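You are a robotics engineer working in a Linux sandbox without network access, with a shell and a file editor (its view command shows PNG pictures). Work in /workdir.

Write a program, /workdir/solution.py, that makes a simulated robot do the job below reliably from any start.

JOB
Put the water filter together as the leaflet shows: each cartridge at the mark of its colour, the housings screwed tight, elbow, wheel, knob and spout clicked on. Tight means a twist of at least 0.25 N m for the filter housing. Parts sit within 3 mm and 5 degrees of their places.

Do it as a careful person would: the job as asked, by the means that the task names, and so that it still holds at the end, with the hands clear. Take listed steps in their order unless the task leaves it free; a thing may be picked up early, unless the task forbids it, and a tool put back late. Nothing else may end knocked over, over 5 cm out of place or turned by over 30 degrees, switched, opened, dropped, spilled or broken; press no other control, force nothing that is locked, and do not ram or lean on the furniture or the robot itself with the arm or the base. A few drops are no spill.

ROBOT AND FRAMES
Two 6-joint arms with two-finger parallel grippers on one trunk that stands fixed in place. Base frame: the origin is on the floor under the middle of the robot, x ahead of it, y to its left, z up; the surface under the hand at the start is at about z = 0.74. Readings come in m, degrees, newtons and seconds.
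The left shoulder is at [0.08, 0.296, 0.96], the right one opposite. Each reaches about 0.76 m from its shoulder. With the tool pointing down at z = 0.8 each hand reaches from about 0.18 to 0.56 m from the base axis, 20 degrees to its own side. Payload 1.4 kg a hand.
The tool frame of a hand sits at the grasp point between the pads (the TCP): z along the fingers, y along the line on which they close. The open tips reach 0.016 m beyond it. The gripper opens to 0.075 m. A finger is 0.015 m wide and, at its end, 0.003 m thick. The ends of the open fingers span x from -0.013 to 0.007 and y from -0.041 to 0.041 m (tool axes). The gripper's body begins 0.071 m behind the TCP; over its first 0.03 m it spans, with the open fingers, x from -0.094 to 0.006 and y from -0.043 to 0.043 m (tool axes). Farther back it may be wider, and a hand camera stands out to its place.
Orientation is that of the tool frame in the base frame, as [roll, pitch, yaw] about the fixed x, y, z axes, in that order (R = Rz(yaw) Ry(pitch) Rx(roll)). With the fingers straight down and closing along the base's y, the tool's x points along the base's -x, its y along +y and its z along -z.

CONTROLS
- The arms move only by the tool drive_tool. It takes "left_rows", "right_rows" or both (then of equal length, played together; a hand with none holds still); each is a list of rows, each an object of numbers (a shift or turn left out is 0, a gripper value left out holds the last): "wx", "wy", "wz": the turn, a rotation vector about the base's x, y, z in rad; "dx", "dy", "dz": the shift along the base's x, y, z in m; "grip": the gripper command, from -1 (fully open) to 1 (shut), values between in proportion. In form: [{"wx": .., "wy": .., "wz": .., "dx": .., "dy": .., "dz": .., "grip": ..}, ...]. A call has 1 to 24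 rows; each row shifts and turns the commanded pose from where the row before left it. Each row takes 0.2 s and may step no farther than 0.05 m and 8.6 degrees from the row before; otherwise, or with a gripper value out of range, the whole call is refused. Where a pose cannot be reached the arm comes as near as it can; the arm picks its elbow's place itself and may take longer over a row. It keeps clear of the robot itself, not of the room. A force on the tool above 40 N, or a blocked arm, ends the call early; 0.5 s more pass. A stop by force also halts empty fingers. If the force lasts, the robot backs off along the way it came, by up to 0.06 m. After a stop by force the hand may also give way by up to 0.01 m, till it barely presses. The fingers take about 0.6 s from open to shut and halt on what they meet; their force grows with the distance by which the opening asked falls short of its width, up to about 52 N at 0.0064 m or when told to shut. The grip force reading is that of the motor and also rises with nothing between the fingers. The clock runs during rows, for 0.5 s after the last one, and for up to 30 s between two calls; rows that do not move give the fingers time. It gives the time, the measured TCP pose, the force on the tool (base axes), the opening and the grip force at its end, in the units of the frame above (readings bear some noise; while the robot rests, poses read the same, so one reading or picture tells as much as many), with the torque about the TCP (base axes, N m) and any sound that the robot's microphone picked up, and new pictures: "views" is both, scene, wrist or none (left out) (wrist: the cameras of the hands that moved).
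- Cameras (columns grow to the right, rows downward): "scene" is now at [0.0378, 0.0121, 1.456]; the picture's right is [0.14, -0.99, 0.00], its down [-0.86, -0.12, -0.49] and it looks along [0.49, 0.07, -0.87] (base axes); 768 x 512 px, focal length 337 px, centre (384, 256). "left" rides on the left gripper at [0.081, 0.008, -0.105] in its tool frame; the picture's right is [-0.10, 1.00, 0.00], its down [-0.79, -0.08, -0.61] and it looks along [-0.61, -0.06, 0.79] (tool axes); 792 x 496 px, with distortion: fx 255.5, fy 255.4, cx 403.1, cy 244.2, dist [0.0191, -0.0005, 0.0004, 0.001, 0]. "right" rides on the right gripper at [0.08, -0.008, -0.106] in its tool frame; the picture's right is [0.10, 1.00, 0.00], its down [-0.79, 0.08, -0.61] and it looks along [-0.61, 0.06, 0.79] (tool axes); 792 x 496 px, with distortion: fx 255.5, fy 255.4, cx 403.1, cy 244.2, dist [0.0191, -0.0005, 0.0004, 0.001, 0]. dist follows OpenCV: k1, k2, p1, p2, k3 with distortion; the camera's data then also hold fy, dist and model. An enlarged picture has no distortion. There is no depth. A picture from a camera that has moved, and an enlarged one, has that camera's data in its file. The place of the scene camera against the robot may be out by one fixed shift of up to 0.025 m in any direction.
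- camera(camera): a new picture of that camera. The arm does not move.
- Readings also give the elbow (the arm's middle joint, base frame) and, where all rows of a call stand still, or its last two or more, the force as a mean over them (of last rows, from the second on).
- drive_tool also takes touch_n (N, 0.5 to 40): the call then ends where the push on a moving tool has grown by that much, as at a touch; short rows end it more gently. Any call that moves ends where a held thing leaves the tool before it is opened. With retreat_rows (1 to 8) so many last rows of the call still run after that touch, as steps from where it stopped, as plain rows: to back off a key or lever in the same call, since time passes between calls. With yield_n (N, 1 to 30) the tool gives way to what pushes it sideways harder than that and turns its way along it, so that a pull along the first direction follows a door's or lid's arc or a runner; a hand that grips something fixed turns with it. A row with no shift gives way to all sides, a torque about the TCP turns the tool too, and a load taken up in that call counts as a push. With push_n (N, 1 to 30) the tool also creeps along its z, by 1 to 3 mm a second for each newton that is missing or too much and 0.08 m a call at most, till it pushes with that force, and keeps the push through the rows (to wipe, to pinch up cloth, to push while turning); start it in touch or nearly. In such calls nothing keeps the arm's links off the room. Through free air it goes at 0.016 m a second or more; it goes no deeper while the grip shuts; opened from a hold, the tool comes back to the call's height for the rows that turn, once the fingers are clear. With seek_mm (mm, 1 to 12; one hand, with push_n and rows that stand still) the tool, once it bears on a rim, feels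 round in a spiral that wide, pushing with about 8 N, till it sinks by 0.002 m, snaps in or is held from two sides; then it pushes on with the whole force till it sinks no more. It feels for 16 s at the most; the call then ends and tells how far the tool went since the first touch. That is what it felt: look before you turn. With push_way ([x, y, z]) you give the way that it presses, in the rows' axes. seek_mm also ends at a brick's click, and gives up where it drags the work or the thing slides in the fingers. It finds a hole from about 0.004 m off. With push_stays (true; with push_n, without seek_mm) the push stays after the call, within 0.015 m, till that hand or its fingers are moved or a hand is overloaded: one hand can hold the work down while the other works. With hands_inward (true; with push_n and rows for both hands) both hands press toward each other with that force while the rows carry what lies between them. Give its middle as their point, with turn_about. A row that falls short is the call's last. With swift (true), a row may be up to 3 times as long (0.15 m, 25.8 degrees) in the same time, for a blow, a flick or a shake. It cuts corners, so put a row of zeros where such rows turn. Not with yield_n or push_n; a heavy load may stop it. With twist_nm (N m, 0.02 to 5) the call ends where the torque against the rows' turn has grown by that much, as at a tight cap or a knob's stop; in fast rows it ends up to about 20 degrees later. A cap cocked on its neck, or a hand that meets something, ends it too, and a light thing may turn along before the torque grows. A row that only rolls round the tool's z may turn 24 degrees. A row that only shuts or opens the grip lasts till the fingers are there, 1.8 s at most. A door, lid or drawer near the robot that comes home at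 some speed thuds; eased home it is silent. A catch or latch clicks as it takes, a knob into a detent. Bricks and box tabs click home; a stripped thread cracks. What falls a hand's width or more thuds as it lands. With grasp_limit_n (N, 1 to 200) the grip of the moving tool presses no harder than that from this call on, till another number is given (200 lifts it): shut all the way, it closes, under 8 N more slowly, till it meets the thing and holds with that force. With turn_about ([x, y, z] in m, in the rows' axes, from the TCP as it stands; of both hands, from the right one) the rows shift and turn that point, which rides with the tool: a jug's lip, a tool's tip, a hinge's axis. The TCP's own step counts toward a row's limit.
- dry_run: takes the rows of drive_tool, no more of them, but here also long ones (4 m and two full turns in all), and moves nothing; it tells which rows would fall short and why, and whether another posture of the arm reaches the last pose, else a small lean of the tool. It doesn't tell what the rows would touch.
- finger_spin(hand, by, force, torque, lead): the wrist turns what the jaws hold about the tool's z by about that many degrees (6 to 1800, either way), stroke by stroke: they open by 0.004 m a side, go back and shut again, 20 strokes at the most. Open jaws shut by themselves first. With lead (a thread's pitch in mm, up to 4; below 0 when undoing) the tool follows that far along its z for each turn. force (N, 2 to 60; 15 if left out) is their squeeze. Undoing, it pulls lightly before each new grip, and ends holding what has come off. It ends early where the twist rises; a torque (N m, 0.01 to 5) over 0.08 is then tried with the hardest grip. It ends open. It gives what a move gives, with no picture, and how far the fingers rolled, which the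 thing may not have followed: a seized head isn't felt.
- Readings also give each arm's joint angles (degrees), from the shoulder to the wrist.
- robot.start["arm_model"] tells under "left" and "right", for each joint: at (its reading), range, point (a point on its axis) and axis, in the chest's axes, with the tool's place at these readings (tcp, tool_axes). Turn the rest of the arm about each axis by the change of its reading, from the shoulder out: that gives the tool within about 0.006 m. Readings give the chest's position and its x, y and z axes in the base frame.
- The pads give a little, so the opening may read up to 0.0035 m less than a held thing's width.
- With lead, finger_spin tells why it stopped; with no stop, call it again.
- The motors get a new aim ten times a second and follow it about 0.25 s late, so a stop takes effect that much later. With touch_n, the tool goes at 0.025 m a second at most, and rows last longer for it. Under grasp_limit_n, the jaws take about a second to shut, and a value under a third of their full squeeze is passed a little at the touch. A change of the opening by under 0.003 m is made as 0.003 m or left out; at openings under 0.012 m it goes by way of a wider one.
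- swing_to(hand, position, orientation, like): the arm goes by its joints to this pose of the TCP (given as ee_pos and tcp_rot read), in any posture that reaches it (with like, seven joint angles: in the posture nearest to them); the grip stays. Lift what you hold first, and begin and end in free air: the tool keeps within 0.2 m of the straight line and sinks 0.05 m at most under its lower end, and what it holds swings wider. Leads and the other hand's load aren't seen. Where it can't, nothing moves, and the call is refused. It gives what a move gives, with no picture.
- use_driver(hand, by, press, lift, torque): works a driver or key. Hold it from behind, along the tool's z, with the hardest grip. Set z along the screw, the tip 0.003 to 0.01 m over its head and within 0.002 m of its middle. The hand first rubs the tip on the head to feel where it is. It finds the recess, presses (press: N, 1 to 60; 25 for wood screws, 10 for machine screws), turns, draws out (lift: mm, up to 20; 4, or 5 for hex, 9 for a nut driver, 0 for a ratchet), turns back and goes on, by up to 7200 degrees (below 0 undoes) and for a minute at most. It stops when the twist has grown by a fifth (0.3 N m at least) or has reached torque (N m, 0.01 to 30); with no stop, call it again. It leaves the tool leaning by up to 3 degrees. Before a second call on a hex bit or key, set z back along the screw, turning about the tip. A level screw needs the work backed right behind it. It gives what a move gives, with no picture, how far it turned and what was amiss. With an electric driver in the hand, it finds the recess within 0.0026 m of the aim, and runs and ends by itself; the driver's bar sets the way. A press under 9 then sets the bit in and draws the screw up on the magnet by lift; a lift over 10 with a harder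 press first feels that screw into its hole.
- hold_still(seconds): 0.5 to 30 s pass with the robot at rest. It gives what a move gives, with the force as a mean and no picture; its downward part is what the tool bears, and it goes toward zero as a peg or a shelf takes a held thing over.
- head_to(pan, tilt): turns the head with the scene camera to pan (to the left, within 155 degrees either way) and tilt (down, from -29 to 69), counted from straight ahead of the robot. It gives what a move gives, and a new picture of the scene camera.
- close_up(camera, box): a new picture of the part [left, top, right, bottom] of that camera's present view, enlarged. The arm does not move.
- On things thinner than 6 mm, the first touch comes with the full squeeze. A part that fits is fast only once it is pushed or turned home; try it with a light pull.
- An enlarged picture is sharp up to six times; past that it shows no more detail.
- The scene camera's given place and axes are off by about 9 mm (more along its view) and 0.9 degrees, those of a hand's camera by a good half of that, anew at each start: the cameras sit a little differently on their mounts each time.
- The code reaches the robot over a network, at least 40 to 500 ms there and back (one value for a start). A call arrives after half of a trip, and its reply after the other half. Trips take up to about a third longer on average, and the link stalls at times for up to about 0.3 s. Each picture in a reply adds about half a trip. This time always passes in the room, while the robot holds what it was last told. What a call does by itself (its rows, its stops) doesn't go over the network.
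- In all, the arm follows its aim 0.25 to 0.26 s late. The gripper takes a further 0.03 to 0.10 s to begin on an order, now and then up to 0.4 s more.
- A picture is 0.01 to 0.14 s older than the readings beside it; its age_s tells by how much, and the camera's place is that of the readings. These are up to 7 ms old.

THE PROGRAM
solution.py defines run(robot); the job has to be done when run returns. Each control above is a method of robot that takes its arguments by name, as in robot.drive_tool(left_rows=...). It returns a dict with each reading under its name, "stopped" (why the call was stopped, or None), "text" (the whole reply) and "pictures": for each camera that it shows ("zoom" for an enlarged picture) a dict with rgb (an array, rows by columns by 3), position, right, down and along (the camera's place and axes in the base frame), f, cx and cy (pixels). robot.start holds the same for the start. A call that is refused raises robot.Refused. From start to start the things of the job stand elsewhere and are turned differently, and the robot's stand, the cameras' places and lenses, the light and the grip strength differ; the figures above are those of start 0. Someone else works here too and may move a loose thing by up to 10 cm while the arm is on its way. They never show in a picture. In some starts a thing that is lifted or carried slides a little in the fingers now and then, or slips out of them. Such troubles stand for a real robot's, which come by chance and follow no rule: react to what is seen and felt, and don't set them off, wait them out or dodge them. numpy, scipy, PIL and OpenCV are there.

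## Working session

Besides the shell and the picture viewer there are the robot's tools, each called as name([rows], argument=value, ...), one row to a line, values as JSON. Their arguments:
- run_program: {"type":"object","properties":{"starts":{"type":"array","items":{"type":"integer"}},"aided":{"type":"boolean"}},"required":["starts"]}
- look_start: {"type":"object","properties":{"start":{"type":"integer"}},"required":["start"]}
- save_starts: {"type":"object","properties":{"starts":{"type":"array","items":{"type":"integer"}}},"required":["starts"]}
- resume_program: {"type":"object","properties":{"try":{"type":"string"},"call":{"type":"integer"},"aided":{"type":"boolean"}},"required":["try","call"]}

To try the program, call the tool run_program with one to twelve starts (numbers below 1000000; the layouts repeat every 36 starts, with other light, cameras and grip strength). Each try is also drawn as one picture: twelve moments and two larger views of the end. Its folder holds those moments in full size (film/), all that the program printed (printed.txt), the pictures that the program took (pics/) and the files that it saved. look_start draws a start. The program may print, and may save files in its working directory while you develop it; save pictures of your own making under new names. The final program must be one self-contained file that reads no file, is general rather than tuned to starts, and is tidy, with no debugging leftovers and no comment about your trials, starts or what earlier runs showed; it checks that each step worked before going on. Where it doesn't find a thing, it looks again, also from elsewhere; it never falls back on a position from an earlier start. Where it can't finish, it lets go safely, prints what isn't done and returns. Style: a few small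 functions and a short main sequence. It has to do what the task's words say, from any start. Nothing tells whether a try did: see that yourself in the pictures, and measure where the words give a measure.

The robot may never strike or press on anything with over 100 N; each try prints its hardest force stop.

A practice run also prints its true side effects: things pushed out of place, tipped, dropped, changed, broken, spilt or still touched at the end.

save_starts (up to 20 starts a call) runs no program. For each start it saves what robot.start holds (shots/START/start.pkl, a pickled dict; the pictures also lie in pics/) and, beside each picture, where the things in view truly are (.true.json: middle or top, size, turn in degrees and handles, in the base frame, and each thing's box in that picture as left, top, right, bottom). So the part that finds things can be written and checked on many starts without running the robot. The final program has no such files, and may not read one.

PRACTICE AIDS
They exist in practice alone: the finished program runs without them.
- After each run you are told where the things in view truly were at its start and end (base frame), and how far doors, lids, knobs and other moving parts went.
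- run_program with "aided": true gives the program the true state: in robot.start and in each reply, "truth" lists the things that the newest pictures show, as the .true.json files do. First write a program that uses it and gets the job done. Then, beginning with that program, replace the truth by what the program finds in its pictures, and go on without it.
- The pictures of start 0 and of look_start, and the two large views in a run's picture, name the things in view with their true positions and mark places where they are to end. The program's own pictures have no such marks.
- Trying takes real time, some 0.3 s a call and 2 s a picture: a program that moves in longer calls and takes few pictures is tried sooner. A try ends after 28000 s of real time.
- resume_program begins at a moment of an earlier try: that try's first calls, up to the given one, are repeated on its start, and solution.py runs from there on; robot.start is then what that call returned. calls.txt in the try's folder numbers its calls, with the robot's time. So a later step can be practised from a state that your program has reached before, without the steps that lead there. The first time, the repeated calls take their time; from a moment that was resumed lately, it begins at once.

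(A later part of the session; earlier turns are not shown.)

```bash
cd /workdir && cat src/job.py exp/full.py exp/devhooks.py mk.sh
```

```text
# ---------------------------------------------------------------- getting ready

CLUTTER = Shape(box((150, 900), (-800, 800), (0, 920))), np.eye(4)


def survey(cell):
    """Finds whatever is not known where it is, turning the head till all is found."""
    for pan, tilt in ((0, 53), (22, 50), (-22, 50)):
        missing = [thing for thing in cell.things if thing.local is None]
        if not missing:
            return
        cell.head.turn(pan, tilt)
        view = cell.head.whole()
        if cell.outline is None:
            cell.outline = table_top(view)
        for thing in missing:
            cell.find(thing, cell.head, view)
            if thing is cell.base and thing.local is not None and not cell.head.level_known:
                thing.put(cell.head.level(thing.X))
                view = cell.head.whole()
                cell.outline = table_top(view)


def calibrate(arm):
    """Learns where the fingers are in the hand's camera, and where that camera truly is as the arm moves."""
    cell, T = arm.cell, arm.tool()
    view = arm.zoom(apply(T, lattice((-0.03, 0.005), (-0.055, 0.055), (-0.03, 0.016))), 0.015)
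    view = View(view.picture, inv(T) @ view.T)
    fit = Fit(finger_shape(arm.width / MM), np.eye(4), [view], np.zeros(3), doubt(5, 0.4))
    if fit.share > 0.6:
        arm.sight(fit, np.eye(4), view.T, doubt(0.2, 1), True)
    marks = apply(cell.base.X, lattice((-0.17, -0.1, -0.015, 0.07, 0.16), (-0.04, 0.03), DECK * MM))
    stops = lookouts(arm, marks, 8, np.random.default_rng(0))
    for i in range(len(stops)):
        travel(arm, arm.tool(stops.pop(0 if i == 0 else norm(stops - arm.q).argmin())))
        view = arm.zoom(marks, 0.04)
        known = len(arm.sightings)
        spread = doubt(*[(14, 3), (10, 2.5), (7, 1.5), (5, 1)][min(max(known - 1, 0), 3)])
        fit = Fit(BASE.shape, cell.base.X, [view.behind(cell.bodies(cell.base))], view.eye + 0.12 * view.T[:3, 2], spread)
        if fit.share > 0.6:
            arm.sight(fit, cell.base.X, view.T, doubt(0.4, 0.1))
    park(arm)


def read_marks(cell):
    """Puts the cartridges in the order of the marks of their colours."""
    marks = np.array([lattice((x - 8, x, x + 8), -46, DECK) for x in NECKS]) * MM
    view = cell.head.zoom(apply(cell.base.X, marks.reshape(-1, 3)), 0.04)
    mark, deck = [np.median(sample(view.log, view.pixels(apply(cell.base.X, marks + (x, 0, 0)))), 1) for x in (0, 0.035)]
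    tint = (mark - deck) @ TINT + WHITE
    say('marks', tint.round(2).tolist())
    cell.cartridges = min(itertools.permutations(cell.cartridges), key=lambda order: norm(tint - [c.kind.colour for c in order]).sum())


def get_ready(cell):
    for arm in cell.arms:
        park(arm, CLUTTER)
    survey(cell)
    if cell.base.local is None:
        raise Setback("the base is nowhere to be seen")
    read_marks(cell)
    for arm in cell.arms:
        calibrate(arm)


def back_off(arm):
    """Lifts a hand clear of its work, with what it still holds."""
    if arm.held is not None and not grips_it(arm, arm.way):
        arm.held.forget()
        arm.held = None
    if arm.held is not None and arm.held.fast:
        let_go(arm, arm.cell.base)
    if arm.held is None and arm.squeeze > 5:
        arm.jaws(arm.width + 0.012)
    for _ in range(5):
        T = raised(arm.tool(), 0.025)
        if clearance(arm, arm.q[None], arm.width, obstacles(arm), load_of(arm))[0] > 0.025 or margin(arm.joints(T)) < 0:
            break
        arm.glide(T)


def recover(cell):
    """After a setback: backs off, and makes sure anew of where everything is."""
    for arm in cell.arms:
        back_off(arm)
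        park(arm, CLUTTER)
    cell.head.turn(0, 53)
    for thing in cell.things:
        if thing.local is not None and not thing.fast and not isinstance(thing.carrier, Arm) and cell.base.local is not None:
            fit = cell.fit(thing, thing.X, [close_view(cell.head, thing)], doubt((3, 3, 1.5), (0.5, 0.5, 3)))
            if merit(fit) > 0.5:
                thing.put(fit.X, thing.carrier)
            elif thing.carrier is None or fit.count > 60:
                thing.forget()
    survey(cell)


# ---------------------------------------------------------------- the leaflet's steps

PITCH, TIGHT = 3 * MM, 0.5


def inspect(arm, ring, seat):
    """Sees how a ring has landed round its neck: flat, on the rim, or hanging from it."""
    base, ring.local = arm.cell.base, raised(seat, 0.008)
    look_at_base(arm, seat)
    view = close_view(arm, ring)
    guesses = [seat, raised(seat, 0.016), *seat @ pose(rz(circle(6))) @ shift(0, 0, 9) @ pose(rx(14 * DEG))]
    fit = max((arm.cell.fit(ring, base.X @ X, [view], doubt(2, 4)) for X in guesses), key=merit)
    report(fit, 'inspect')
    if fit.share < 0.5:
        raise Setback("the ring is not round its neck")
    ring.put(fit.X, base)
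    state(arm, ring, seat, 'inspected')
    ring.fast = (ring.local - seat)[2, 3] < 3 * MM and ring.local[2, 2] > math.cos(4.5 * DEG)


def push_down(ring, seat):
    """Pushes a ring down its neck with two fingertips, one of them on its high side; gives the arm."""
    ring.local = seat @ pose(rz(bearing(ring.local[:3, 2]) + math.pi / 2))
    arm, way = best_hold(ring, PRESSES[RING], spin=False)
    say('push down', arm.name, desc(ring.X @ way.T))
    park(arm.cell.other(arm))
    travel(arm, raised(ring.X @ way.T, 0.045))
    arm.jaws(way.opening)
    look_at_base(arm, seat)
    T = ring.X @ way.T
    arm.settle(raised(T, 0.02), way.pad, vertical=0.3)
    snap(arm, ring.middle, 'push', 0.05)
    arm.glide(raised(T, -0.002), 0.1, free=False, touch_n=10)
    say('pushed', (arm.tool() - T)[:3, 3] / MM, arm.force)
    snap(arm, ring.middle, 'pushed', 0.05)
    arm.glide(raised(T, 0.025))
    arm.glide(above(T, 0.09))
    return arm


def lay(ring, seat):
    """Lets a ring drop over its neck from just above it, and pushes it down if it hangs."""
    if ring.carrier is not ring.cell.base:
        arm, over = fetch(ring, raised(seat, 0.02), 0.004)
        line_up(arm, over, 0)
        let_go(arm, ring.cell.base)
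        inspect(arm, ring, seat)
    for _ in range(3):
        if not ring.fast:
            inspect(push_down(ring, seat), ring, seat)
    if not ring.fast:
        raise Setback("the ring hangs on its neck")
    ring.local = seat


def stand(housing, seat):
    """Lowers a housing over its cartridge till it rests on the thread."""
    arm, resting = fetch(housing, raised(seat, 0.0125), 0.08)
    line_up(arm, resting, 0.084)
    if arm.glide(holding_at(arm, arm.cell.base.X @ resting, 0.02), touch_n=15):
        raise Setback("the housing has met something on its way down")
    line_up(arm, resting, 0.01)
    height = descend(arm, arm.cell.base.X @ resting, 0.01, 4)
    bear_down(arm, holding_at(arm, arm.cell.base.X @ resting, height), 1)
    let_go(arm, arm.cell.base)


def turn_down(arm, housing, way, angle, pace):
    """One stroke at a housing's cap; gives whether it has ended tight."""
    def turned():
        return bearing((inv(housing.X) @ arm.tool() @ inv(way.T))[:3, 0])

    shut(arm, housing, way)
    resists = wind(arm, housing, way, 0, angle, pace, 3, twist_nm=0.3)
    say('   turned %.0f' % (turned() / DEG), 'torque %.2f' % twist(arm, housing), resists, step_between(housing.X @ pose(rz(turned())) @ way.T, arm.tool(), apply(arm.tool(), way.pad)) / np.repeat((MM, DEG), 3), arm.force, arm.torque)
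    at = turned()
    for _ in range(8 if resists else 0):
        if twist(arm, housing) < TIGHT and at > angle - 8 * DEG:
            wind(arm, housing, way, at, at - 2.5 * DEG, 0.3, 3)
            at -= 2.5 * DEG
            say('   step %.1f %.1f' % (at / DEG, turned() / DEG), 'torque %.2f' % twist(arm, housing), arm.force, arm.torque)
    tight = twist(arm, housing) >= TIGHT
    arm.press(arm.tool(), way.pad, np.zeros(3))
    arm.jaws(way.opening)
    wind(arm, housing, way, turned(), 0, 1)
    return tight


def screw(housing, seat):
    """Stands a housing on its neck and turns it by its cap, stroke by stroke, till it is tight."""
    if housing.carrier is not housing.cell.base:
        stand(housing, seat)
    housing.local = raised(seat, (housing.local - seat)[2, 3])
    arm, way, angle = stroke(housing, HANDLES[HOUSING], -120 * DEG)
    say('stroke', arm.name, desc(housing.X @ way.T), angle / DEG)
    approach(arm, housing, way)
    for count in range(int(-6 * 360 * DEG / angle)):
        if count % 3 == 0 or housing.fast:
            height = measure(arm, housing, seat, doubt((0.7, 0.7, 2), 1))[2]
        housing.local = raised(seat, max(height, 4 * MM))
        if housing.fast:
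            break
        arm.settle(housing.X @ way.T, way.pad, 2 * MM, 2)
        housing.fast = turn_down(arm, housing, way, angle, 1 if height > 6.5 * MM else 0.5)
        height += PITCH * angle / (2 * math.pi)
    withdraw(arm, way)
    housing.fast = housing.fast and height < 6.5 * MM
    if not housing.fast:
        raise Setback("the housing is not screwed down")


def swivel(spout, seat):
    """Turns the spout, loose in its socket, till it points the right way."""
    for _ in range(6):
        angles, yaw = swivels(spout, seat), bearing((inv(seat) @ spout.local)[:3, 0])
        yaw += 2 * math.pi * np.round((angles[(np.abs(wrap(angles - yaw)) + 0.01 * np.abs(angles)).argmin()] - yaw) / (2 * math.pi))
        spout.local = seat @ pose(rz(yaw))
        if abs(yaw) < 12 * DEG:
            return
        arm, way, angle = stroke(spout, HANDLES[SPOUT], -yaw)
        say('swivel', yaw / DEG, arm.name, desc(spout.X @ way.T), way.at / MM, angle / DEG)
        approach(arm, spout, way)
        shut(arm, spout, way)
        wind(arm, spout, way, 0, angle, 0.5)
        spout.local = spout.local @ pose(rz(angle))
        withdraw(arm, way)
        measure(arm, spout, seat, doubt(1, (2, 2, 6)))
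    raise Setback("the spout does not turn")


def take_again(thing, seat):
    """Grips a part that stands loosely on its seat so that it can be pressed, and sets it straight; gives the arm."""
    if thing.kind is SPOUT:
        swivel(thing, seat)
    arm, way = best_hold(thing, PRESSES.get(thing.kind, thing.kind.grips))
    say('press grip', arm.name, desc(thing.X @ way.T))
    take(arm, thing, way)
    look_at_base(arm, seat)
    look_in_hand(arm)
    arm.glide(holding_at(arm, arm.cell.base.X @ as_turned(thing, seat)), free=False)
    return arm


def as_turned(thing, seat):
    """A seat, turned as the thing is if that is round."""
    return seat @ pose(rz(thing.kind.round * bearing((inv(thing.cell.base.X @ seat) @ thing.X)[:3, 0])))


def plug(thing, seat, depth):
    """Puts a part on its pin or in its socket and presses it home."""
    base, clicks = thing.cell.base, thing.kind not in CARTRIDGES
    if thing.carrier is not base:
        arm, turned = fetch(thing, seat, depth)
        insert(arm, turned, depth)
        if norm(turned - as_turned(thing, seat)).max() > 0.2 or arm.way not in PRESSES.get(thing.kind, [arm.way]):
            let_go(arm, base)
    if thing.carrier is base:
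        arm = take_again(thing, seat)
    seat = as_turned(thing, seat)
    push_home(arm, seat, (10, 14, 17, 20, 23, 26, 29) if clicks else (14,))
    let_go(arm, base)
    listen(arm, thing)
    if clicks and not thing.fast:
        raise Setback(f"the {thing.kind.name} has not clicked")
    thing.local = seat
    off = measure(arm, thing, seat, doubt((1, 1, 3), (1.5, 1.5, 3)))
    if norm(off[:2]) > 3 * MM or off[2] > 2.5 * MM or norm(off[3:5 if thing.kind.round else 6]) > 4.5 * DEG:
        raise Setback(f"the {thing.kind.name} does not sit right")
    thing.local, thing.fast = seat, True


def steps(cell):
    """The steps in the leaflet's order: what is done, with which part, and that part's seat on the base."""
    def leftwards(X):
        return X[1, 3]

    necks = [shift(x, 0, DECK) for x in NECKS]
    order = sorted(range(3), key=lambda i: leftwards(cell.base.X @ necks[i]))
    rings, housings = [sorted(things, key=lambda thing: 0 if thing.local is None else leftwards(thing.X)) for things in (cell.rings, cell.housings)]
    return [*[(lay, ring, necks[i]) for ring, i in zip(rings, order)],
            *[(partial(plug, depth=0.024), cell.cartridges[i], necks[i]) for i in order],
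            *[(screw, housing, necks[i]) for housing, i in zip(housings[::-1], order[::-1])],
            (partial(plug, depth=0.014), cell.elbow, shift(-170, 28, DECK) @ pose(rz(math.pi))),
            (partial(plug, depth=0.008), cell.wheel, shift(-170, -28, DECK)),
            (partial(plug, depth=0.012), cell.knob, shift(160, -28, DECK)),
            (partial(plug, depth=0.022), cell.spout, shift(160, 30, DECK) @ pose(rz(-math.pi / 2)))]


def persist(cell, step, *args):
    for attempt in range(3):
        try:
            if attempt:
                recover(cell)
            if args[0].local is None:
                raise Setback(f"the {args[0].kind.name} is nowhere to be seen")
            return step(*args)
        except Setback as trouble:
            say('SETBACK', trouble, traceback.format_exc().count('\n') and [f.name for f in traceback.extract_tb(trouble.__traceback__)])
            print('setback at', len(LOG), trouble)
            for arm in cell.arms: snap_whole(arm)
    raise Setback('gave up')


def run(robot):
    cell, todo, first = resume(robot)
    if cell is None:
        cell = Cell(robot)
        DEV['draw'] = False
        get_ready(cell)
        DEV['draw'] = True
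        todo = [(i, cell.things.index(s[1])) for i, s in enumerate(steps(cell))]
    plan = steps(cell)
    for i, j in todo[first:]:
        checkpoint(cell, todo, i)
        say('=== STEP', i, cell.things[j].kind.name)
        try:
            persist(cell, plan[i][0], cell.things[j], plan[i][2])
        except Setback as e:
            print('step', i, 'failed')
            if any(a.held for a in cell.arms): break
    for arm in cell.arms:
        park(arm)
    snap(cell.head, apply(cell.base.X, lattice((-.2, .2), (-.06, .06), (0, .2))), 'end')


# ---- dev hooks
import sys, time, pickle, traceback
np.set_printoptions(precision=2, suppress=True, linewidth=220)
LOG, FITS, DEV = [], [], dict(n=0, draw=True, t=0.0, truth={})
_log = open('log.txt', 'w')
def say(*a):
    print('[%d %.0fs]' % (len(LOG), DEV['t']), *a, file=_log, flush=True)
def desc(T):
    h = np.cross(T[:3, 1], UP)
    return 'h%.0f l%.0f' % (bearing(h) / DEG, math.atan2(T[:3, 2] @ unit(h), -T[2, 2]) / DEG)
def state(arm, thing, seat, tag=''):
    X = inv(thing.cell.base.X) @ thing.X
    say(tag, 'off', (X - seat)[:3, 3] / MM, 'tilt', rotvec(X[:3, :3] @ seat[:3, :3].T) / DEG, 'F', arm.force, 'M', arm.torque, 'w %.1f' % (arm.width / MM))
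def snap(eye, points, name, border=0.03):
    v = eye.zoom(np.atleast_2d(points), border, 0.1 * MM); cv2.imwrite('f%04d_%s.jpg' % (len(LOG), name), v.rgb[:, :, ::-1]); return v
def snap_whole(eye):
    cv2.imwrite('f%04d_whole_%s.jpg' % (len(LOG), eye.name), eye.whole().rgb[:, :, ::-1])
def checkpoint(cell, todo, i):
    meta = lambda p: {**p, 'rgb': p['rgb'].shape}
    owner = lambda t: None if t.carrier is None else 'base'
    st = dict(things=[(t.local, owner(t)) for t in cell.things], fast=[t.fast for t in cell.things], todo=todo, i=i, outline=cell.outline, order=[cell.things.index(c) for c in cell.cartridges],
              arms=[(a.errors, a.sightings, a.aim, a.mount, meta(a.picture)) for a in cell.arms], head=(cell.head.mount, meta(cell.head.picture)), n=len(LOG), t=DEV['t'])
    pickle.dump(st, open('ck%02d.pkl' % i, 'wb')); say('checkpoint', i, 'call', len(LOG))
def resume(robot):
    if not robot.start['time_s']: return None, None, 0
    st = pickle.load(open('/workdir/resume.pkl', 'rb')); assert abs(st['t'] - robot.start['time_s']) < 0.5, (st['t'], robot.start['time_s'])
    full = lambda p: {**p, 'rgb': np.zeros(p['rgb'], np.uint8)}
    robot.start = dict(robot.start, pictures=dict(left=full(st['arms'][0][4]), right=full(st['arms'][1][4]), scene=full(st['head'][1])))
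    cell = Cell(robot); cell.outline = st['outline']; cell.head.mount, cell.head.level_known = st['head'][0], True
    for a, x in zip(cell.arms, st['arms']): a.errors, a.sightings, a.aim, a.mount = x[:4]
    for t, (local, owner) in zip(cell.things, st['things']): t.local, t.carrier = local, cell.base if owner else None
    for t, f in zip(cell.things, st['fast']): t.fast = f
    cell.cartridges = [cell.things[k] for k in st['order']]; LOG.extend([None] * st['n']); DEV['t'] = st['t']
    return cell, st['todo'], st['i']
def start_no():
    import os, re
    say(os.getcwd()); return int(re.findall(r'\d+', os.getcwd())[-1])
def ready(robot, arms=(0, 1)):
    cell = Cell(robot); d = DEV['draw']; DEV['draw'] = False
    for arm in cell.arms: park(arm, (Shape(box((150, 900), (-800, 800), (0, 920))), np.eye(4)))
    survey(cell)
    for i in arms: calibrate(cell.arms[i]); park(cell.arms[i])
    dumpcell('ready.pkl'); DEV['draw'] = d; return cell
class Recorder:
    def __init__(s, r):
        s._r, s.start, s.Refused = r, r.start, r.Refused; s._truth(r.start)
    def _truth(s, r):
        t = r.get('truth')
        if t:
            DEV['truth'] = t
    def __getattr__(s, name):
        def call(**k):
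            r = getattr(s._r, name)(**k)
            LOG.append((name, k, {a: b for a, b in r.items() if a != 'pictures'}))
            DEV['t'] = r.get('time_s') or DEV['t']; s._truth(r)
            extra = [k for k in r if not k.startswith(('left', 'right', 'chest', 'head')) and k not in ('stops so far', 'stopped', 'text', 'time_s', 'pictures', 'truth')]
            if name not in ('camera','close_up','head_to') and (r.get('stopped') or extra): say('  !!', name, r.get('stopped'), {k: r[k] for k in extra if not k.startswith('stopped')})
            return r
        return call
def overlay(view, shape, X, name):
    im = view.rgb[:, :, ::-1].copy()
    t = Trace(view, shape, X, X[:3, 3], gap=5); o, c = t.match(2)
    for uv, oo, cc in zip(t.uv, o, c):
        cv2.circle(im, tuple((uv * 8).round().astype(int)), 8, (0, 255, 0) if abs(oo) < 1.3 and cc > .3 else (0, 0, 255), -1, cv2.LINE_AA, 3)
    cv2.putText(im, name, (5, 20), 0, .7, (0, 255, 255), 2)
    cv2.imwrite('f%04d_%s.jpg' % (len(LOG), name.split()[0]), im)
_Fit = Fit.__init__
def _fit(self, shape, guess, views, pivot, spread, rough=True):
    _Fit(self, shape, guess, views, pivot, spread, rough)
    self.shape, self.views, self.guess = shape, views, guess
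Fit.__init__ = _fit
def report(fit, name):
    if fit is None: return say(name, 'no fit')
    s = step_between(fit.guess, fit.X, fit.pivot)
    say('  fit', name, 'share %.2f n %d' % (fit.share, fit.count), 'at', fit.X[:3, 3] / MM, 'step', s[:3] / MM, s[3:] / DEG, 'sd', np.sqrt(np.diag(fit.covariance))[:3] / MM)
    if DEV.get('keep'): FITS.append((name, [(v.picture, v.T) for v in fit.views], fit.X, fit.share))
    if DEV['draw']: overlay(fit.views[0], fit.shape, fit.X, '%s %.2f' % (name.replace(' ', '_'), fit.share))
_find = Cell.find
def _find2(self, thing, eye, view):
    t = time.process_time(); fit = _find(self, thing, eye, view); report(fit, 'find ' + thing.kind.name); return fit
Cell.find = _find2
_sight = Arm.sight
def _sight2(self, fit, *a, **k):
    _sight(self, fit, *a, **k); report(fit, 'sight ' + self.name)
Arm.sight = _sight2
_cfit = Cell.fit
def _cfit2(self, thing, *a, **k):
    fit = _cfit(self, thing, *a, **k)
    if sys._getframe(1).f_code.co_name not in ('<genexpr>', '<listcomp>', 'find'): report(fit, sys._getframe(1).f_code.co_name + ' ' + thing.kind.name)
    return fit
Cell.fit = _cfit2
_cinit = Cell.__init__
def _cinit2(self, robot):
    _cinit(self, robot); DEV['cell'] = self
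Cell.__init__ = _cinit2
def dumpcell(name='cell.pkl'):
    c = DEV['cell']
    pickle.dump(([(t.kind.name, None if t.local is None else t.X) for t in c.things], [(a.errors, a.q, a.width, a.mount) for a in c.arms], c.outline), open(name, 'wb'))
_run = run
def run(robot):
    try: _run(Recorder(robot))
    except Exception:
        say(traceback.format_exc()); print(traceback.format_exc()[-600:])
    if 'cell' in DEV: dumpcell()
    if FITS: pickle.dump(FITS, open('fits.pkl', 'wb'))
    pickle.dump(LOG, open('log.pkl', 'wb')); say('cpu', time.process_time())
#!/bin/bash
# mk.sh [exp file]: dev build
cd /workdir; cat src/{geom,vision,parts,arm,survey,plan,work,job}.py $1 exp/devhooks.py > solution.py; python -m py_compile solution.py; python tmp/names.py solution.py; date
```

```bash
cd /workdir && cat src/survey.py src/plan.py
```

```text
# ---------------------------------------------------------------- finding things

TINT = np.array([[1 / 3, 1, 0], [1 / 3, -1, -1], [1 / 3, 0, 1]], np.float32)


class Thing:
    """One thing of the kit. Its pose counts from its carrier: the base, the arm that holds it, or nothing."""

    def __init__(self, cell, kind):
        self.cell, self.kind = cell, kind
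        self.forget()

    def forget(self):
        self.carrier, self.local, self.fast = None, None, False

    @property
    def X(self):
        return self.frame() @ self.local

    def frame(self):
        return np.eye(4) if self.carrier is None else self.carrier.tool() if isinstance(self.carrier, Arm) else self.carrier.X

    def put(self, X, carrier=None):
        self.carrier = carrier
        self.local = inv(self.frame()) @ X

    @property
    def middle(self):
        return apply(self.X, self.kind.middle)

    @property
    def body(self):
        return self.kind.shape, self.X


def tints(view):
    """Each pixel's colour as counted from the table's."""
    spots = lattice(np.arange(0.24, 0.76, 0.02), np.arange(-0.56, 0.57, 0.02), TABLE)
    colours = sample(view.log, view.pixels(spots[view.shows(spots)])[None])[0]
    blueness = colours[:, 2] - colours[:, 0]
    table = np.median(colours[blueness >= np.percentile(blueness, 55)], 0)
    return (view.log - table) @ TINT


def likeness(tint, colour):
    """From 0 to 1, how near tints come to a colour."""
    tolerance = np.r_[0.33, [0.025 + 0.22 * norm(colour[1:])] * 2] + [0, 0.015, 0.015] * np.array(colour[0] < -0.7)
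    return np.exp(-0.5 * (((tint - colour) / tolerance) ** 2).sum(-1)).astype(np.float32)


def table_top(view):
    """The table's outline, as far as the view shows it."""
    spots = np.stack(np.meshgrid(np.arange(0.05, 1.0, 0.01), np.arange(-0.9, 0.9, 0.01), TABLE, indexing="ij"), -1)[:, :, 0]
    tint = sample(tints(view), view.pixels(spots))
    plain = (np.abs(tint) < (0.5, 0.05, 0.05)).all(-1) & view.shows(spots)
    plain = cv2.morphologyEx(plain.astype(np.uint8), cv2.MORPH_OPEN, np.ones((3, 3)))
    _, labels, stats, _ = cv2.connectedComponentsWithStats(plain)
    return ConvexHull(spots[(plain > 0) & (stats[labels, cv2.CC_STAT_AREA] > 150)][:, :2]).equations


def inside(outline, points):
    """How far points lie inside an outline."""
    return -(points[..., :2] @ outline[:, :2].T + outline[:, 2]).max(-1)


def colour_map(kind, view, known):
    """From 0 to 1, how like the kind's colour each pixel is; 0 on the known bodies."""
    like = likeness(tints(view), kind.colour)
    for shape, X in known:
        for solid in shape.solids:
            cv2.fillConvexPoly(like, cv2.convexHull(view.pixels(apply(X, solid.corners)).round().astype(np.int32)), 0)
    return cv2.GaussianBlur(like, (0, 0), 0.8)


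def seen_dots(kind, X, eye):
    dots = apply(X, kind.dots)
    return dots[~hidden([(kind.shape, X)], dots, eye)]


def proposals(kind, view, spots, like, count):
    """Up to so many poses, at different spots and likeliest first, at which the view has the kind's colour."""
    near = cv2.dilate(like, np.ones((5, 5)))
    scores, poses = [0.12], [np.zeros((4, 4))]
    for turned in kind.layings(60 if kind.large else 12):
        dots, blanks = seen_dots(kind, turned, view.eye - spots.mean(0)), apply(turned, kind.blanks)
        at = spots[sample(near, view.pixels((spots + dots[len(dots) // 2])[:, None]))[:, 0] > 0.15] if len(dots) > 4 else []
        if len(at):
            values = sample(like, view.pixels(at[:30000, None] + np.r_[dots, blanks]))
            score = values[:, :len(dots)].mean(1) - values[:, len(dots):].sum(1) / max(1, len(blanks))
            best = np.argsort(-score)[:300]
            scores += list(score[best])
            poses += list(pose(p=at[best]) @ turned)
    scores, poses, chosen = np.array(scores), np.array(poses), []
    sights = unit(apply(poses, kind.middle) - view.eye)
    while len(chosen) < count and scores.argmax():
        chosen.append(poses[scores.argmax()])
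        apart = norm(sights - sights[scores.argmax()])[1:] * norm(chosen[-1][:3, 3] - view.eye)
        scores[1:][apart < min(0.7 * kind.radius, 0.06)] = 0
    return chosen


def lookalikes(kind, X, view):
    """The ways in which a kind may lie where the view shows something like pose X, each laid on the edges there."""
    middle, spread = apply(X, kind.middle), doubt(np.array([400, 400, 15]) * kind.radius, (1, 1, 5))
    sight, level, found = middle - view.eye, apply(X, kind.corners)[:, 2].min(), []
    for Y in kind.layings(24):
        height = level + apply(Y, kind.middle)[2]
        pivot = middle + sight * (height - middle[2]) / sight[2]
        Y = pose(p=np.r_[pivot[:2], level]) @ Y
        trace = Trace(view, kind.shape, Y, pivot)
        if len(trace.uv) > 20:
            step, score = search(trace, spread)
            found.append((score, nudged(Y, step, pivot)))
    return [Y for _, Y in sorted(found, key=lambda option: -option[0])[:6]]


class Cell:
    """The robot, and what it knows of the things on the table."""

    def __init__(self, robot):
        self.robot, self.arms, self.outline = robot, [], None
        self.arms, self.head = [Arm(self, hand) for hand in SIDE], Head(self)
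        new = partial(Thing, self)
        self.base, self.leaflet, self.rest, self.block, self.wheel, self.knob, self.elbow, self.spout = map(
            new, (BASE, LEAFLET, REST, BLOCK, WHEEL, KNOB, ELBOW, SPOUT))
        self.rings, self.cartridges, self.housings = [list(map(new, kinds)) for kinds in ([RING] * 3, CARTRIDGES, [HOUSING] * 3)]
        self.things = [self.base, self.leaflet, self.rest, self.block, *self.rings, *self.housings, *self.cartridges,
                       self.wheel, self.knob, self.spout, self.elbow]

    def other(self, arm):
        return self.arms[arm is self.arms[0]]

    def bodies(self, *without):
        return [thing.body for thing in self.things if thing.local is not None and thing not in without
                and (thing.carrier is not self.base or self.base.local is not None)]

    def fit(self, thing, guess, views, spread, pivot=None):
        """Fits a thing in views in which other things may hide it."""
        others = self.bodies(thing) if thing is not self.leaflet else []
        pivot = apply(guess, thing.kind.middle) if pivot is None else pivot
        return Fit(thing.kind.shape, guess, [view.behind(others) for view in views], pivot, spread)

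    def spots(self, thing):
        """The places where a thing may be: on the table, or on top of something."""
        step = 0.008 if thing.kind.large else 0.006
        spots = lattice(np.arange(0.1, 0.95, step), np.arange(-0.8, 0.8, step), TABLE)
        spots = spots[inside(self.outline, spots) > 0]
        for under, half, height in ((self.rest, (0.14, 0.03), 14), (self.base, (0.2, 0.06), DECK)):
            if under.local is not None and thing.kind.grips:
                spots[(np.abs(apply(inv(under.X), spots)[:, :2]) < half).all(1), 2] += height * MM
        return spots

    def find(self, thing, eye, view):
        """Looks for a thing in a view and checks each likely place in an enlarged one."""
        kind, fits = thing.kind, []
        backdrops = [other for other in self.things if other.kind.large and likeness(other.kind.colour, kind.colour) < 0.15]
        like = colour_map(kind, view, self.bodies(thing, *backdrops) + view.screens)
        places = [[X] for X in proposals(kind, view, self.spots(thing), like, 6)]
        if kind is SPOUT and self.block.local is not None:
            places.insert(0, in_block(self.block, 24))
        for guesses in places:
            close = eye.zoom(np.vstack([apply(X, kind.corners) for X in guesses]), 0.02 + min(0.04, 0.6 * kind.radius))
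            spread = doubt((4, 4, 1.5), (1, 1, 6))
            if kind.large:
                guesses += [guesses[0] @ pose(rz(math.pi))] * (kind is BASE)
                spread = doubt((20, 20, 1.5), (0.5, 0.5, 4)) if self.head.level_known else doubt(12, (1, 1, 3))
            elif len(guesses) == 1:
                guesses = lookalikes(kind, guesses[0], close.behind(self.bodies(thing)))
            for fit in [self.fit(thing, X, [close], spread) for X in guesses]:
                fit.colour = sample(like, view.pixels(seen_dots(kind, fit.X, view.eye))[None]).mean()
                fits += [fit] * bool(fit.colour > 0.1)
            if max(map(merit, fits), default=0) > 0.7:
                break
        best = max(fits, key=merit, default=None)
        if best is not None and merit(best) > 0.55:
            thing.put(best.X)
        return best


def in_block(block, count):
    """The spout's poses in its block, where it leans towards its outlet."""
    return list(pose(p=block.X[:3, 3]) @ pose(rz(circle(count))) @ shift(-1.3, 0, 4) @ pose(ry(4 * DEG)))


def merit(fit):
    return fit.share * min(1, fit.count / 60) + 1e-4 * fit.count


# ---------------------------------------------------------------- planning

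REGRIP, SLACK = 3.0, 0.008
LEEWAY = 2 * MM + 0.06 * norm(PROBES - (0.003, 0, 0.016))
TRUNK = Shape(box((-300, 165), (-425, 425), (0, 895)), box((-90, 50), (-70, 70), (895, 1600))), np.eye(4)


def clearance(arm, q, opening, bodies, load=None):
    """For each posture, how far the arm and the points that it carries stay from the bodies and the table."""
    points, radii = arm.balls(q, opening)
    if load is not None:
        points, radii = np.concatenate([points, apply(arm.tool(q), load)], -2), np.r_[radii, np.zeros(len(load))]
    return (np.minimum(gaps(bodies, points), points[..., 2] - TABLE) - radii).min(-1)


def load_of(arm):
    return None if arm.held is None else apply(arm.held.local, arm.held.kind.corners)


def obstacles(arm, *without):
    return arm.cell.bodies(arm.held, *without) + arm.cell.other(arm).bodies() + [TRUNK]


def through(*stops):
    """A dense path through the given joint angles."""
    legs = [np.linspace(a, b, 2 + int(np.abs(b - a).max() / 0.035))[1:] for a, b in zip(stops, stops[1:])]
    return np.vstack([stops[0], *legs])


def route(arm, goal, bodies):
    """A path of joint angles to the goal that keeps the arm and its load clear of the bodies."""
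    room = partial(clearance, arm, opening=arm.width, bodies=bodies, load=load_of(arm))
    ends = np.array([arm.q, goal])
    near = room(ends) - 1.5 * MM

    def lifted(q, height):
        T = arm.tool(q)
        inward = unit((FOOT[arm.name] - T[:3, 3]) * [1, 1, 0])
        return arm.joints(pose(p=height * (UP + 0.5 * inward)) @ T)

    rng = np.random.default_rng(0)
    detours = [[]] + [[lifted(arm.q, a), lifted(goal, b)] for h in (0.03, 0.06, 0.1, 0.16) for a, b in ((h, 0), (0, h), (h, h))]
    for _ in range(120):
        a, b = [lifted(q, h) for q, h in zip(ends, rng.uniform(0, 0.15, 2))]
        detours.append([a, (a + b) / 2 + rng.normal(size=6) * 0.3 - [0, 0.3, 0, 0, 0, 0], b])
    for wanted in (0.025, 0.01):
        for vias in detours:
            path = through(arm.q, *vias, goal)
            if margin(path).min() >= min(0, margin(ends).min()) - 0.01:
                tool = arm.tool(path)[:, :3, 3]
                needed = np.min([gap + 0.2 * norm(tool - end) for gap, end in zip(near, tool[[0, -1]])], 0).clip(max=wanted)
                if (room(path) >= needed).all():
                    return path
    raise Setback(f"no free way for the {arm.name} arm")


def travel(arm, T, *extra):
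    goal = arm.joints(T)
    if np.abs(goal - arm.q).max() > 1.5 * DEG:
        arm.follow(route(arm, goal, obstacles(arm) + list(extra)), 0.8)


def park(arm, *extra):
    """Moves an arm to its side, out of the head camera's view."""
    side = SIDE[arm.name]
    travel(arm, pose(tool_axes(1.4 * side), (0.12, 0.58 * side, 1.0)), *extra)


def lookouts(arm, points, count, rng):
    """Postures, as unlike as can be, from which the hand's camera sees the points from well clear of everything."""
    n, middle = 3000, points.mean(0)
    heading = bearing(middle - FOOT[arm.name]) + rng.uniform(-0.7, 0.7, n)
    R = tool_axes(heading, rng.uniform(0.1, 1.0, n)) @ rz(rng.uniform(-0.5, 0.5, n))
    q = arm.joints(pose(R, middle * [1, 1, 0] + rng.uniform((-0.25, -0.25, 0.88), (0.05, 0.25, 1.02), (n, 3))))
    q = q[margin(q) > 0.2]
    C = arm.camera(q)
    seen = np.array([Lens(arm.picture, T).shows(points, 50).mean() for T in C])
    q = q[(seen > 0.75) & (norm(C[:, :3, 3] - middle) < 0.36)][:250]
    q = q[clearance(arm, q, OPEN, obstacles(arm)) > 0.045]
    chosen = list(q[np.argsort(norm(q - q.mean(0)))[:1]]) if len(q) else []
    while 0 < len(chosen) < count:
        chosen.append(q[norm(q[:, None] - chosen).min(1).argmax()])
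    return chosen


def above(T, far=0.085):
    """A pose on the way to T, from above and behind."""
    return pose(p=far * unit(UP - T[..., :3, 2])) @ T


def stances(arm, thing, X, ways, rise, slack=OPEN, spin=True):
    """For each pose X of a thing and each way to hold it: how awkward that is, and the tool's pose."""
    spins = pose(rz(circle(24 if thing.kind.round and spin else 1)))
    T = X[:, None, None] @ spins @ np.array([way.T for way in ways])[:, None]
    cost = np.full(T.shape[:3], np.inf)
    at = np.nonzero((T[..., 2, 2] < 0.1) & (np.abs(T[..., 2, 1]) < 0.55) & (margin(inverse(arm.name, T)) > -0.05))
    q = arm.joints(np.stack([T[at], above(T[at], 0.03), above(T[at]), raised(T[at], rise)], 1))
    room = margin(q).min(1)
    at, q, room = tuple(index[room > 0.05] for index in at), q[room > 0.05], room[room > 0.05]
    opening = np.array([min(way.opening, way.width + slack) for way in ways])[at[1]]
    points, radii = arm.balls(q, opening[:, None])
    own = gaps([(thing.kind.shape, np.eye(4))], apply(inv(X)[at[0], None], points[:, :3]))
    gap = np.minimum(gaps(arm.cell.bodies(thing) + [TRUNK], points), points[..., 2] - TABLE)
    gap[:, :3] = np.minimum(gap[:, :3], own + 3 * MM)
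    tightness = (np.r_[LEEWAY, [0.012] * 7] / (gap - radii).clip(1e-5)).max((1, 2))
    cost[at] = np.where(tightness < 3, tightness ** 2 + 0.1 / room + 3 * T[at][:, 2, 1] ** 2 + 0.3 * np.abs(q[:, 0, 4:]).sum(1), np.inf)
    best = cost.argmin(2)[..., None]
    return np.take_along_axis(cost, best, 2)[..., 0] + [way.cost for way in ways], np.take_along_axis(T, best[..., None, None], 2)[:, :, 0]


def free_places(cell, thing):
    """Poses in which a thing could be put down between the arms, clear of everything."""
    kind = thing.kind
    spots = lattice(np.arange(0.26, 0.6, 0.02), np.arange(-0.5, 0.5, 0.02), TABLE)
    room = np.minimum(gaps(cell.bodies(thing), spots + UP * 0.005, 0.15), inside(cell.outline, spots))
    chosen = []
    for i in np.argsort(norm(spots - (0.35, 0, TABLE)) * 0.1 - room.clip(max=kind.radius + 0.05)):
        if room[i] > 0.6 * kind.radius + 0.02 and all(norm(spots[i] - spot) > 0.075 for spot in chosen) and len(chosen) < 24:
            chosen.append(spots[i])
    X = (pose(p=chosen)[:, None] @ [X for X in kind.layings(12) if X[2, 2] > -0.9]).reshape(-1, 4, 4)
    corners = apply(X, kind.corners)
    return X[np.minimum(gaps(cell.bodies(thing), corners), inside(cell.outline, corners)).min(1) > 0.015]


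def swivels(thing, seat):
    """The angles by which a thing can stand turned on its seat and from there be turned back past its neighbours."""
    if thing.kind is not SPOUT:
        return np.zeros(1)
    cell, angles = thing.cell, np.radians(np.outer((1, -1), np.arange(15, 271, 15)))
    room = gaps(cell.bodies(thing, cell.base), apply(cell.base.X @ seat @ pose(rz(angles)), thing.kind.corners)).min(-1)
    return np.r_[0, angles[np.cumprod(room > 0.012, 1) > 0]]


class Plan:
    """The least awkward way to bring a thing to its seat, putting it down and taking it anew where that helps."""

    def __init__(self, thing, seat, rise):
        self.cell, self.thing, self.rise, angles = thing.cell, thing, rise, swivels(thing, seat)
        self.seats, self.turning = self.cell.base.X @ seat @ pose(rz(angles)), (angles != 0) * REGRIP + np.abs(angles)
        self.places, self.rest = np.zeros((0, 4, 4)), np.zeros(0)

    def widen(self):
        """Adds the places on the table, each with the cost of the rest of the way from there."""
        ways, arms = self.thing.kind.grips, self.cell.arms
        seating = {arm: self.seating(arm, ways)[0].min(0) for arm in arms}
        self.places = free_places(self.cell, self.thing)
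        self.handling = {arm: stances(arm, self.thing, self.places, ways, 0.04)[0] for arm in arms}
        self.rest = np.full(len(self.places), np.inf)
        for _ in range(3):
            self.rest = REGRIP + np.min([(self.handling[arm] + self.onward(arm, seating[arm])).min(1) for arm in arms], 0)

    def seating(self, arm, ways):
        cost, T = stances(arm, self.thing, self.seats, ways, self.rise, SLACK)
        return cost + self.turning[:, None], T

    def onward(self, arm, seating):
        """For each way to hold, the cost of the rest of the way."""
        return np.minimum(seating, (self.handling[arm] + self.rest[:, None]).min(0)) if len(self.places) else seating

    def take(self):
        """The arm, the way to hold and the tool's pose with which to pick the thing up."""
        ways, options = self.thing.kind.grips, []
        for arm in self.cell.arms:
            cost, T = stances(arm, self.thing, self.thing.X[None], ways, 0.05)
            options += zip(cost[0] + self.onward(arm, self.seating(arm, ways)[0].min(0)), [arm] * len(ways), ways, T[0])
        cost, *choice = min(options, key=lambda option: option[0])
        if cost > 2.5 * REGRIP and not len(self.places):
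            self.widen()
            return self.take() if len(self.places) else choice
        if cost == np.inf:
            raise Setback(f"the {self.thing.kind.name} is out of reach")
        return choice

    def bring(self, arm):
        """Whether the thing, as it is held, goes to its seat now, and its pose there or at a place on the table."""
        way = copy.copy(arm.way)
        way.T = inv(self.thing.local)
        cost, T = self.seating(arm, [way])
        if cost.min() == np.inf and not len(self.places):
            self.widen()
        if len(self.places):
            more = stances(arm, self.thing, self.places, [way], 0.04)
            cost, T = np.r_[cost, more[0] + self.rest[:, None]], np.r_[T, more[1]]
        if cost.min() == np.inf:
            raise Setback(f"there is nowhere to take the {self.thing.kind.name}")
        return cost.argmin() < len(self.seats), T[cost.argmin(), 0] @ self.thing.local


def best_hold(thing, ways, spin=True):
    """The arm and the way to hold that get at a thing on its seat most easily."""
    options = []
    for arm in thing.cell.arms:
        cost, T = stances(arm, thing, thing.X[None], ways, 0, spin=spin)
        options += zip(cost[0], [arm] * len(ways), ways, T[0])
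    cost, arm, way, T = min(options, key=lambda option: option[0])
    if cost == np.inf:
        raise Setback(f"no hand gets at the {thing.kind.name}")
    thing.put(T @ inv(way.T), thing.carrier)
    return arm, way


def stroke(thing, ways, angle):
    """The arm and the way to hold that turn a thing on its seat furthest towards the angle, and how far that is."""
    angles, options = np.linspace(0, angle, 2 + int(abs(angle) / (15 * DEG))), []
    for arm in thing.cell.arms:
        cost = np.maximum.accumulate(stances(arm, thing, thing.X @ pose(rz(angles)), ways, 0, spin=False)[0])
        merits = (3 * np.abs(angles) + REGRIP * (angles == angle))[:, None] - cost
        i, j = np.unravel_index(merits[1:].argmax(), merits[1:].shape)
        options.append((merits[i + 1, j], arm, ways[j], angles[i + 1]))
    best, *choice = max(options, key=lambda option: option[0])
    if best == -np.inf:
        raise Setback(f"no hand gets at the {thing.kind.name}")
    return choice
```

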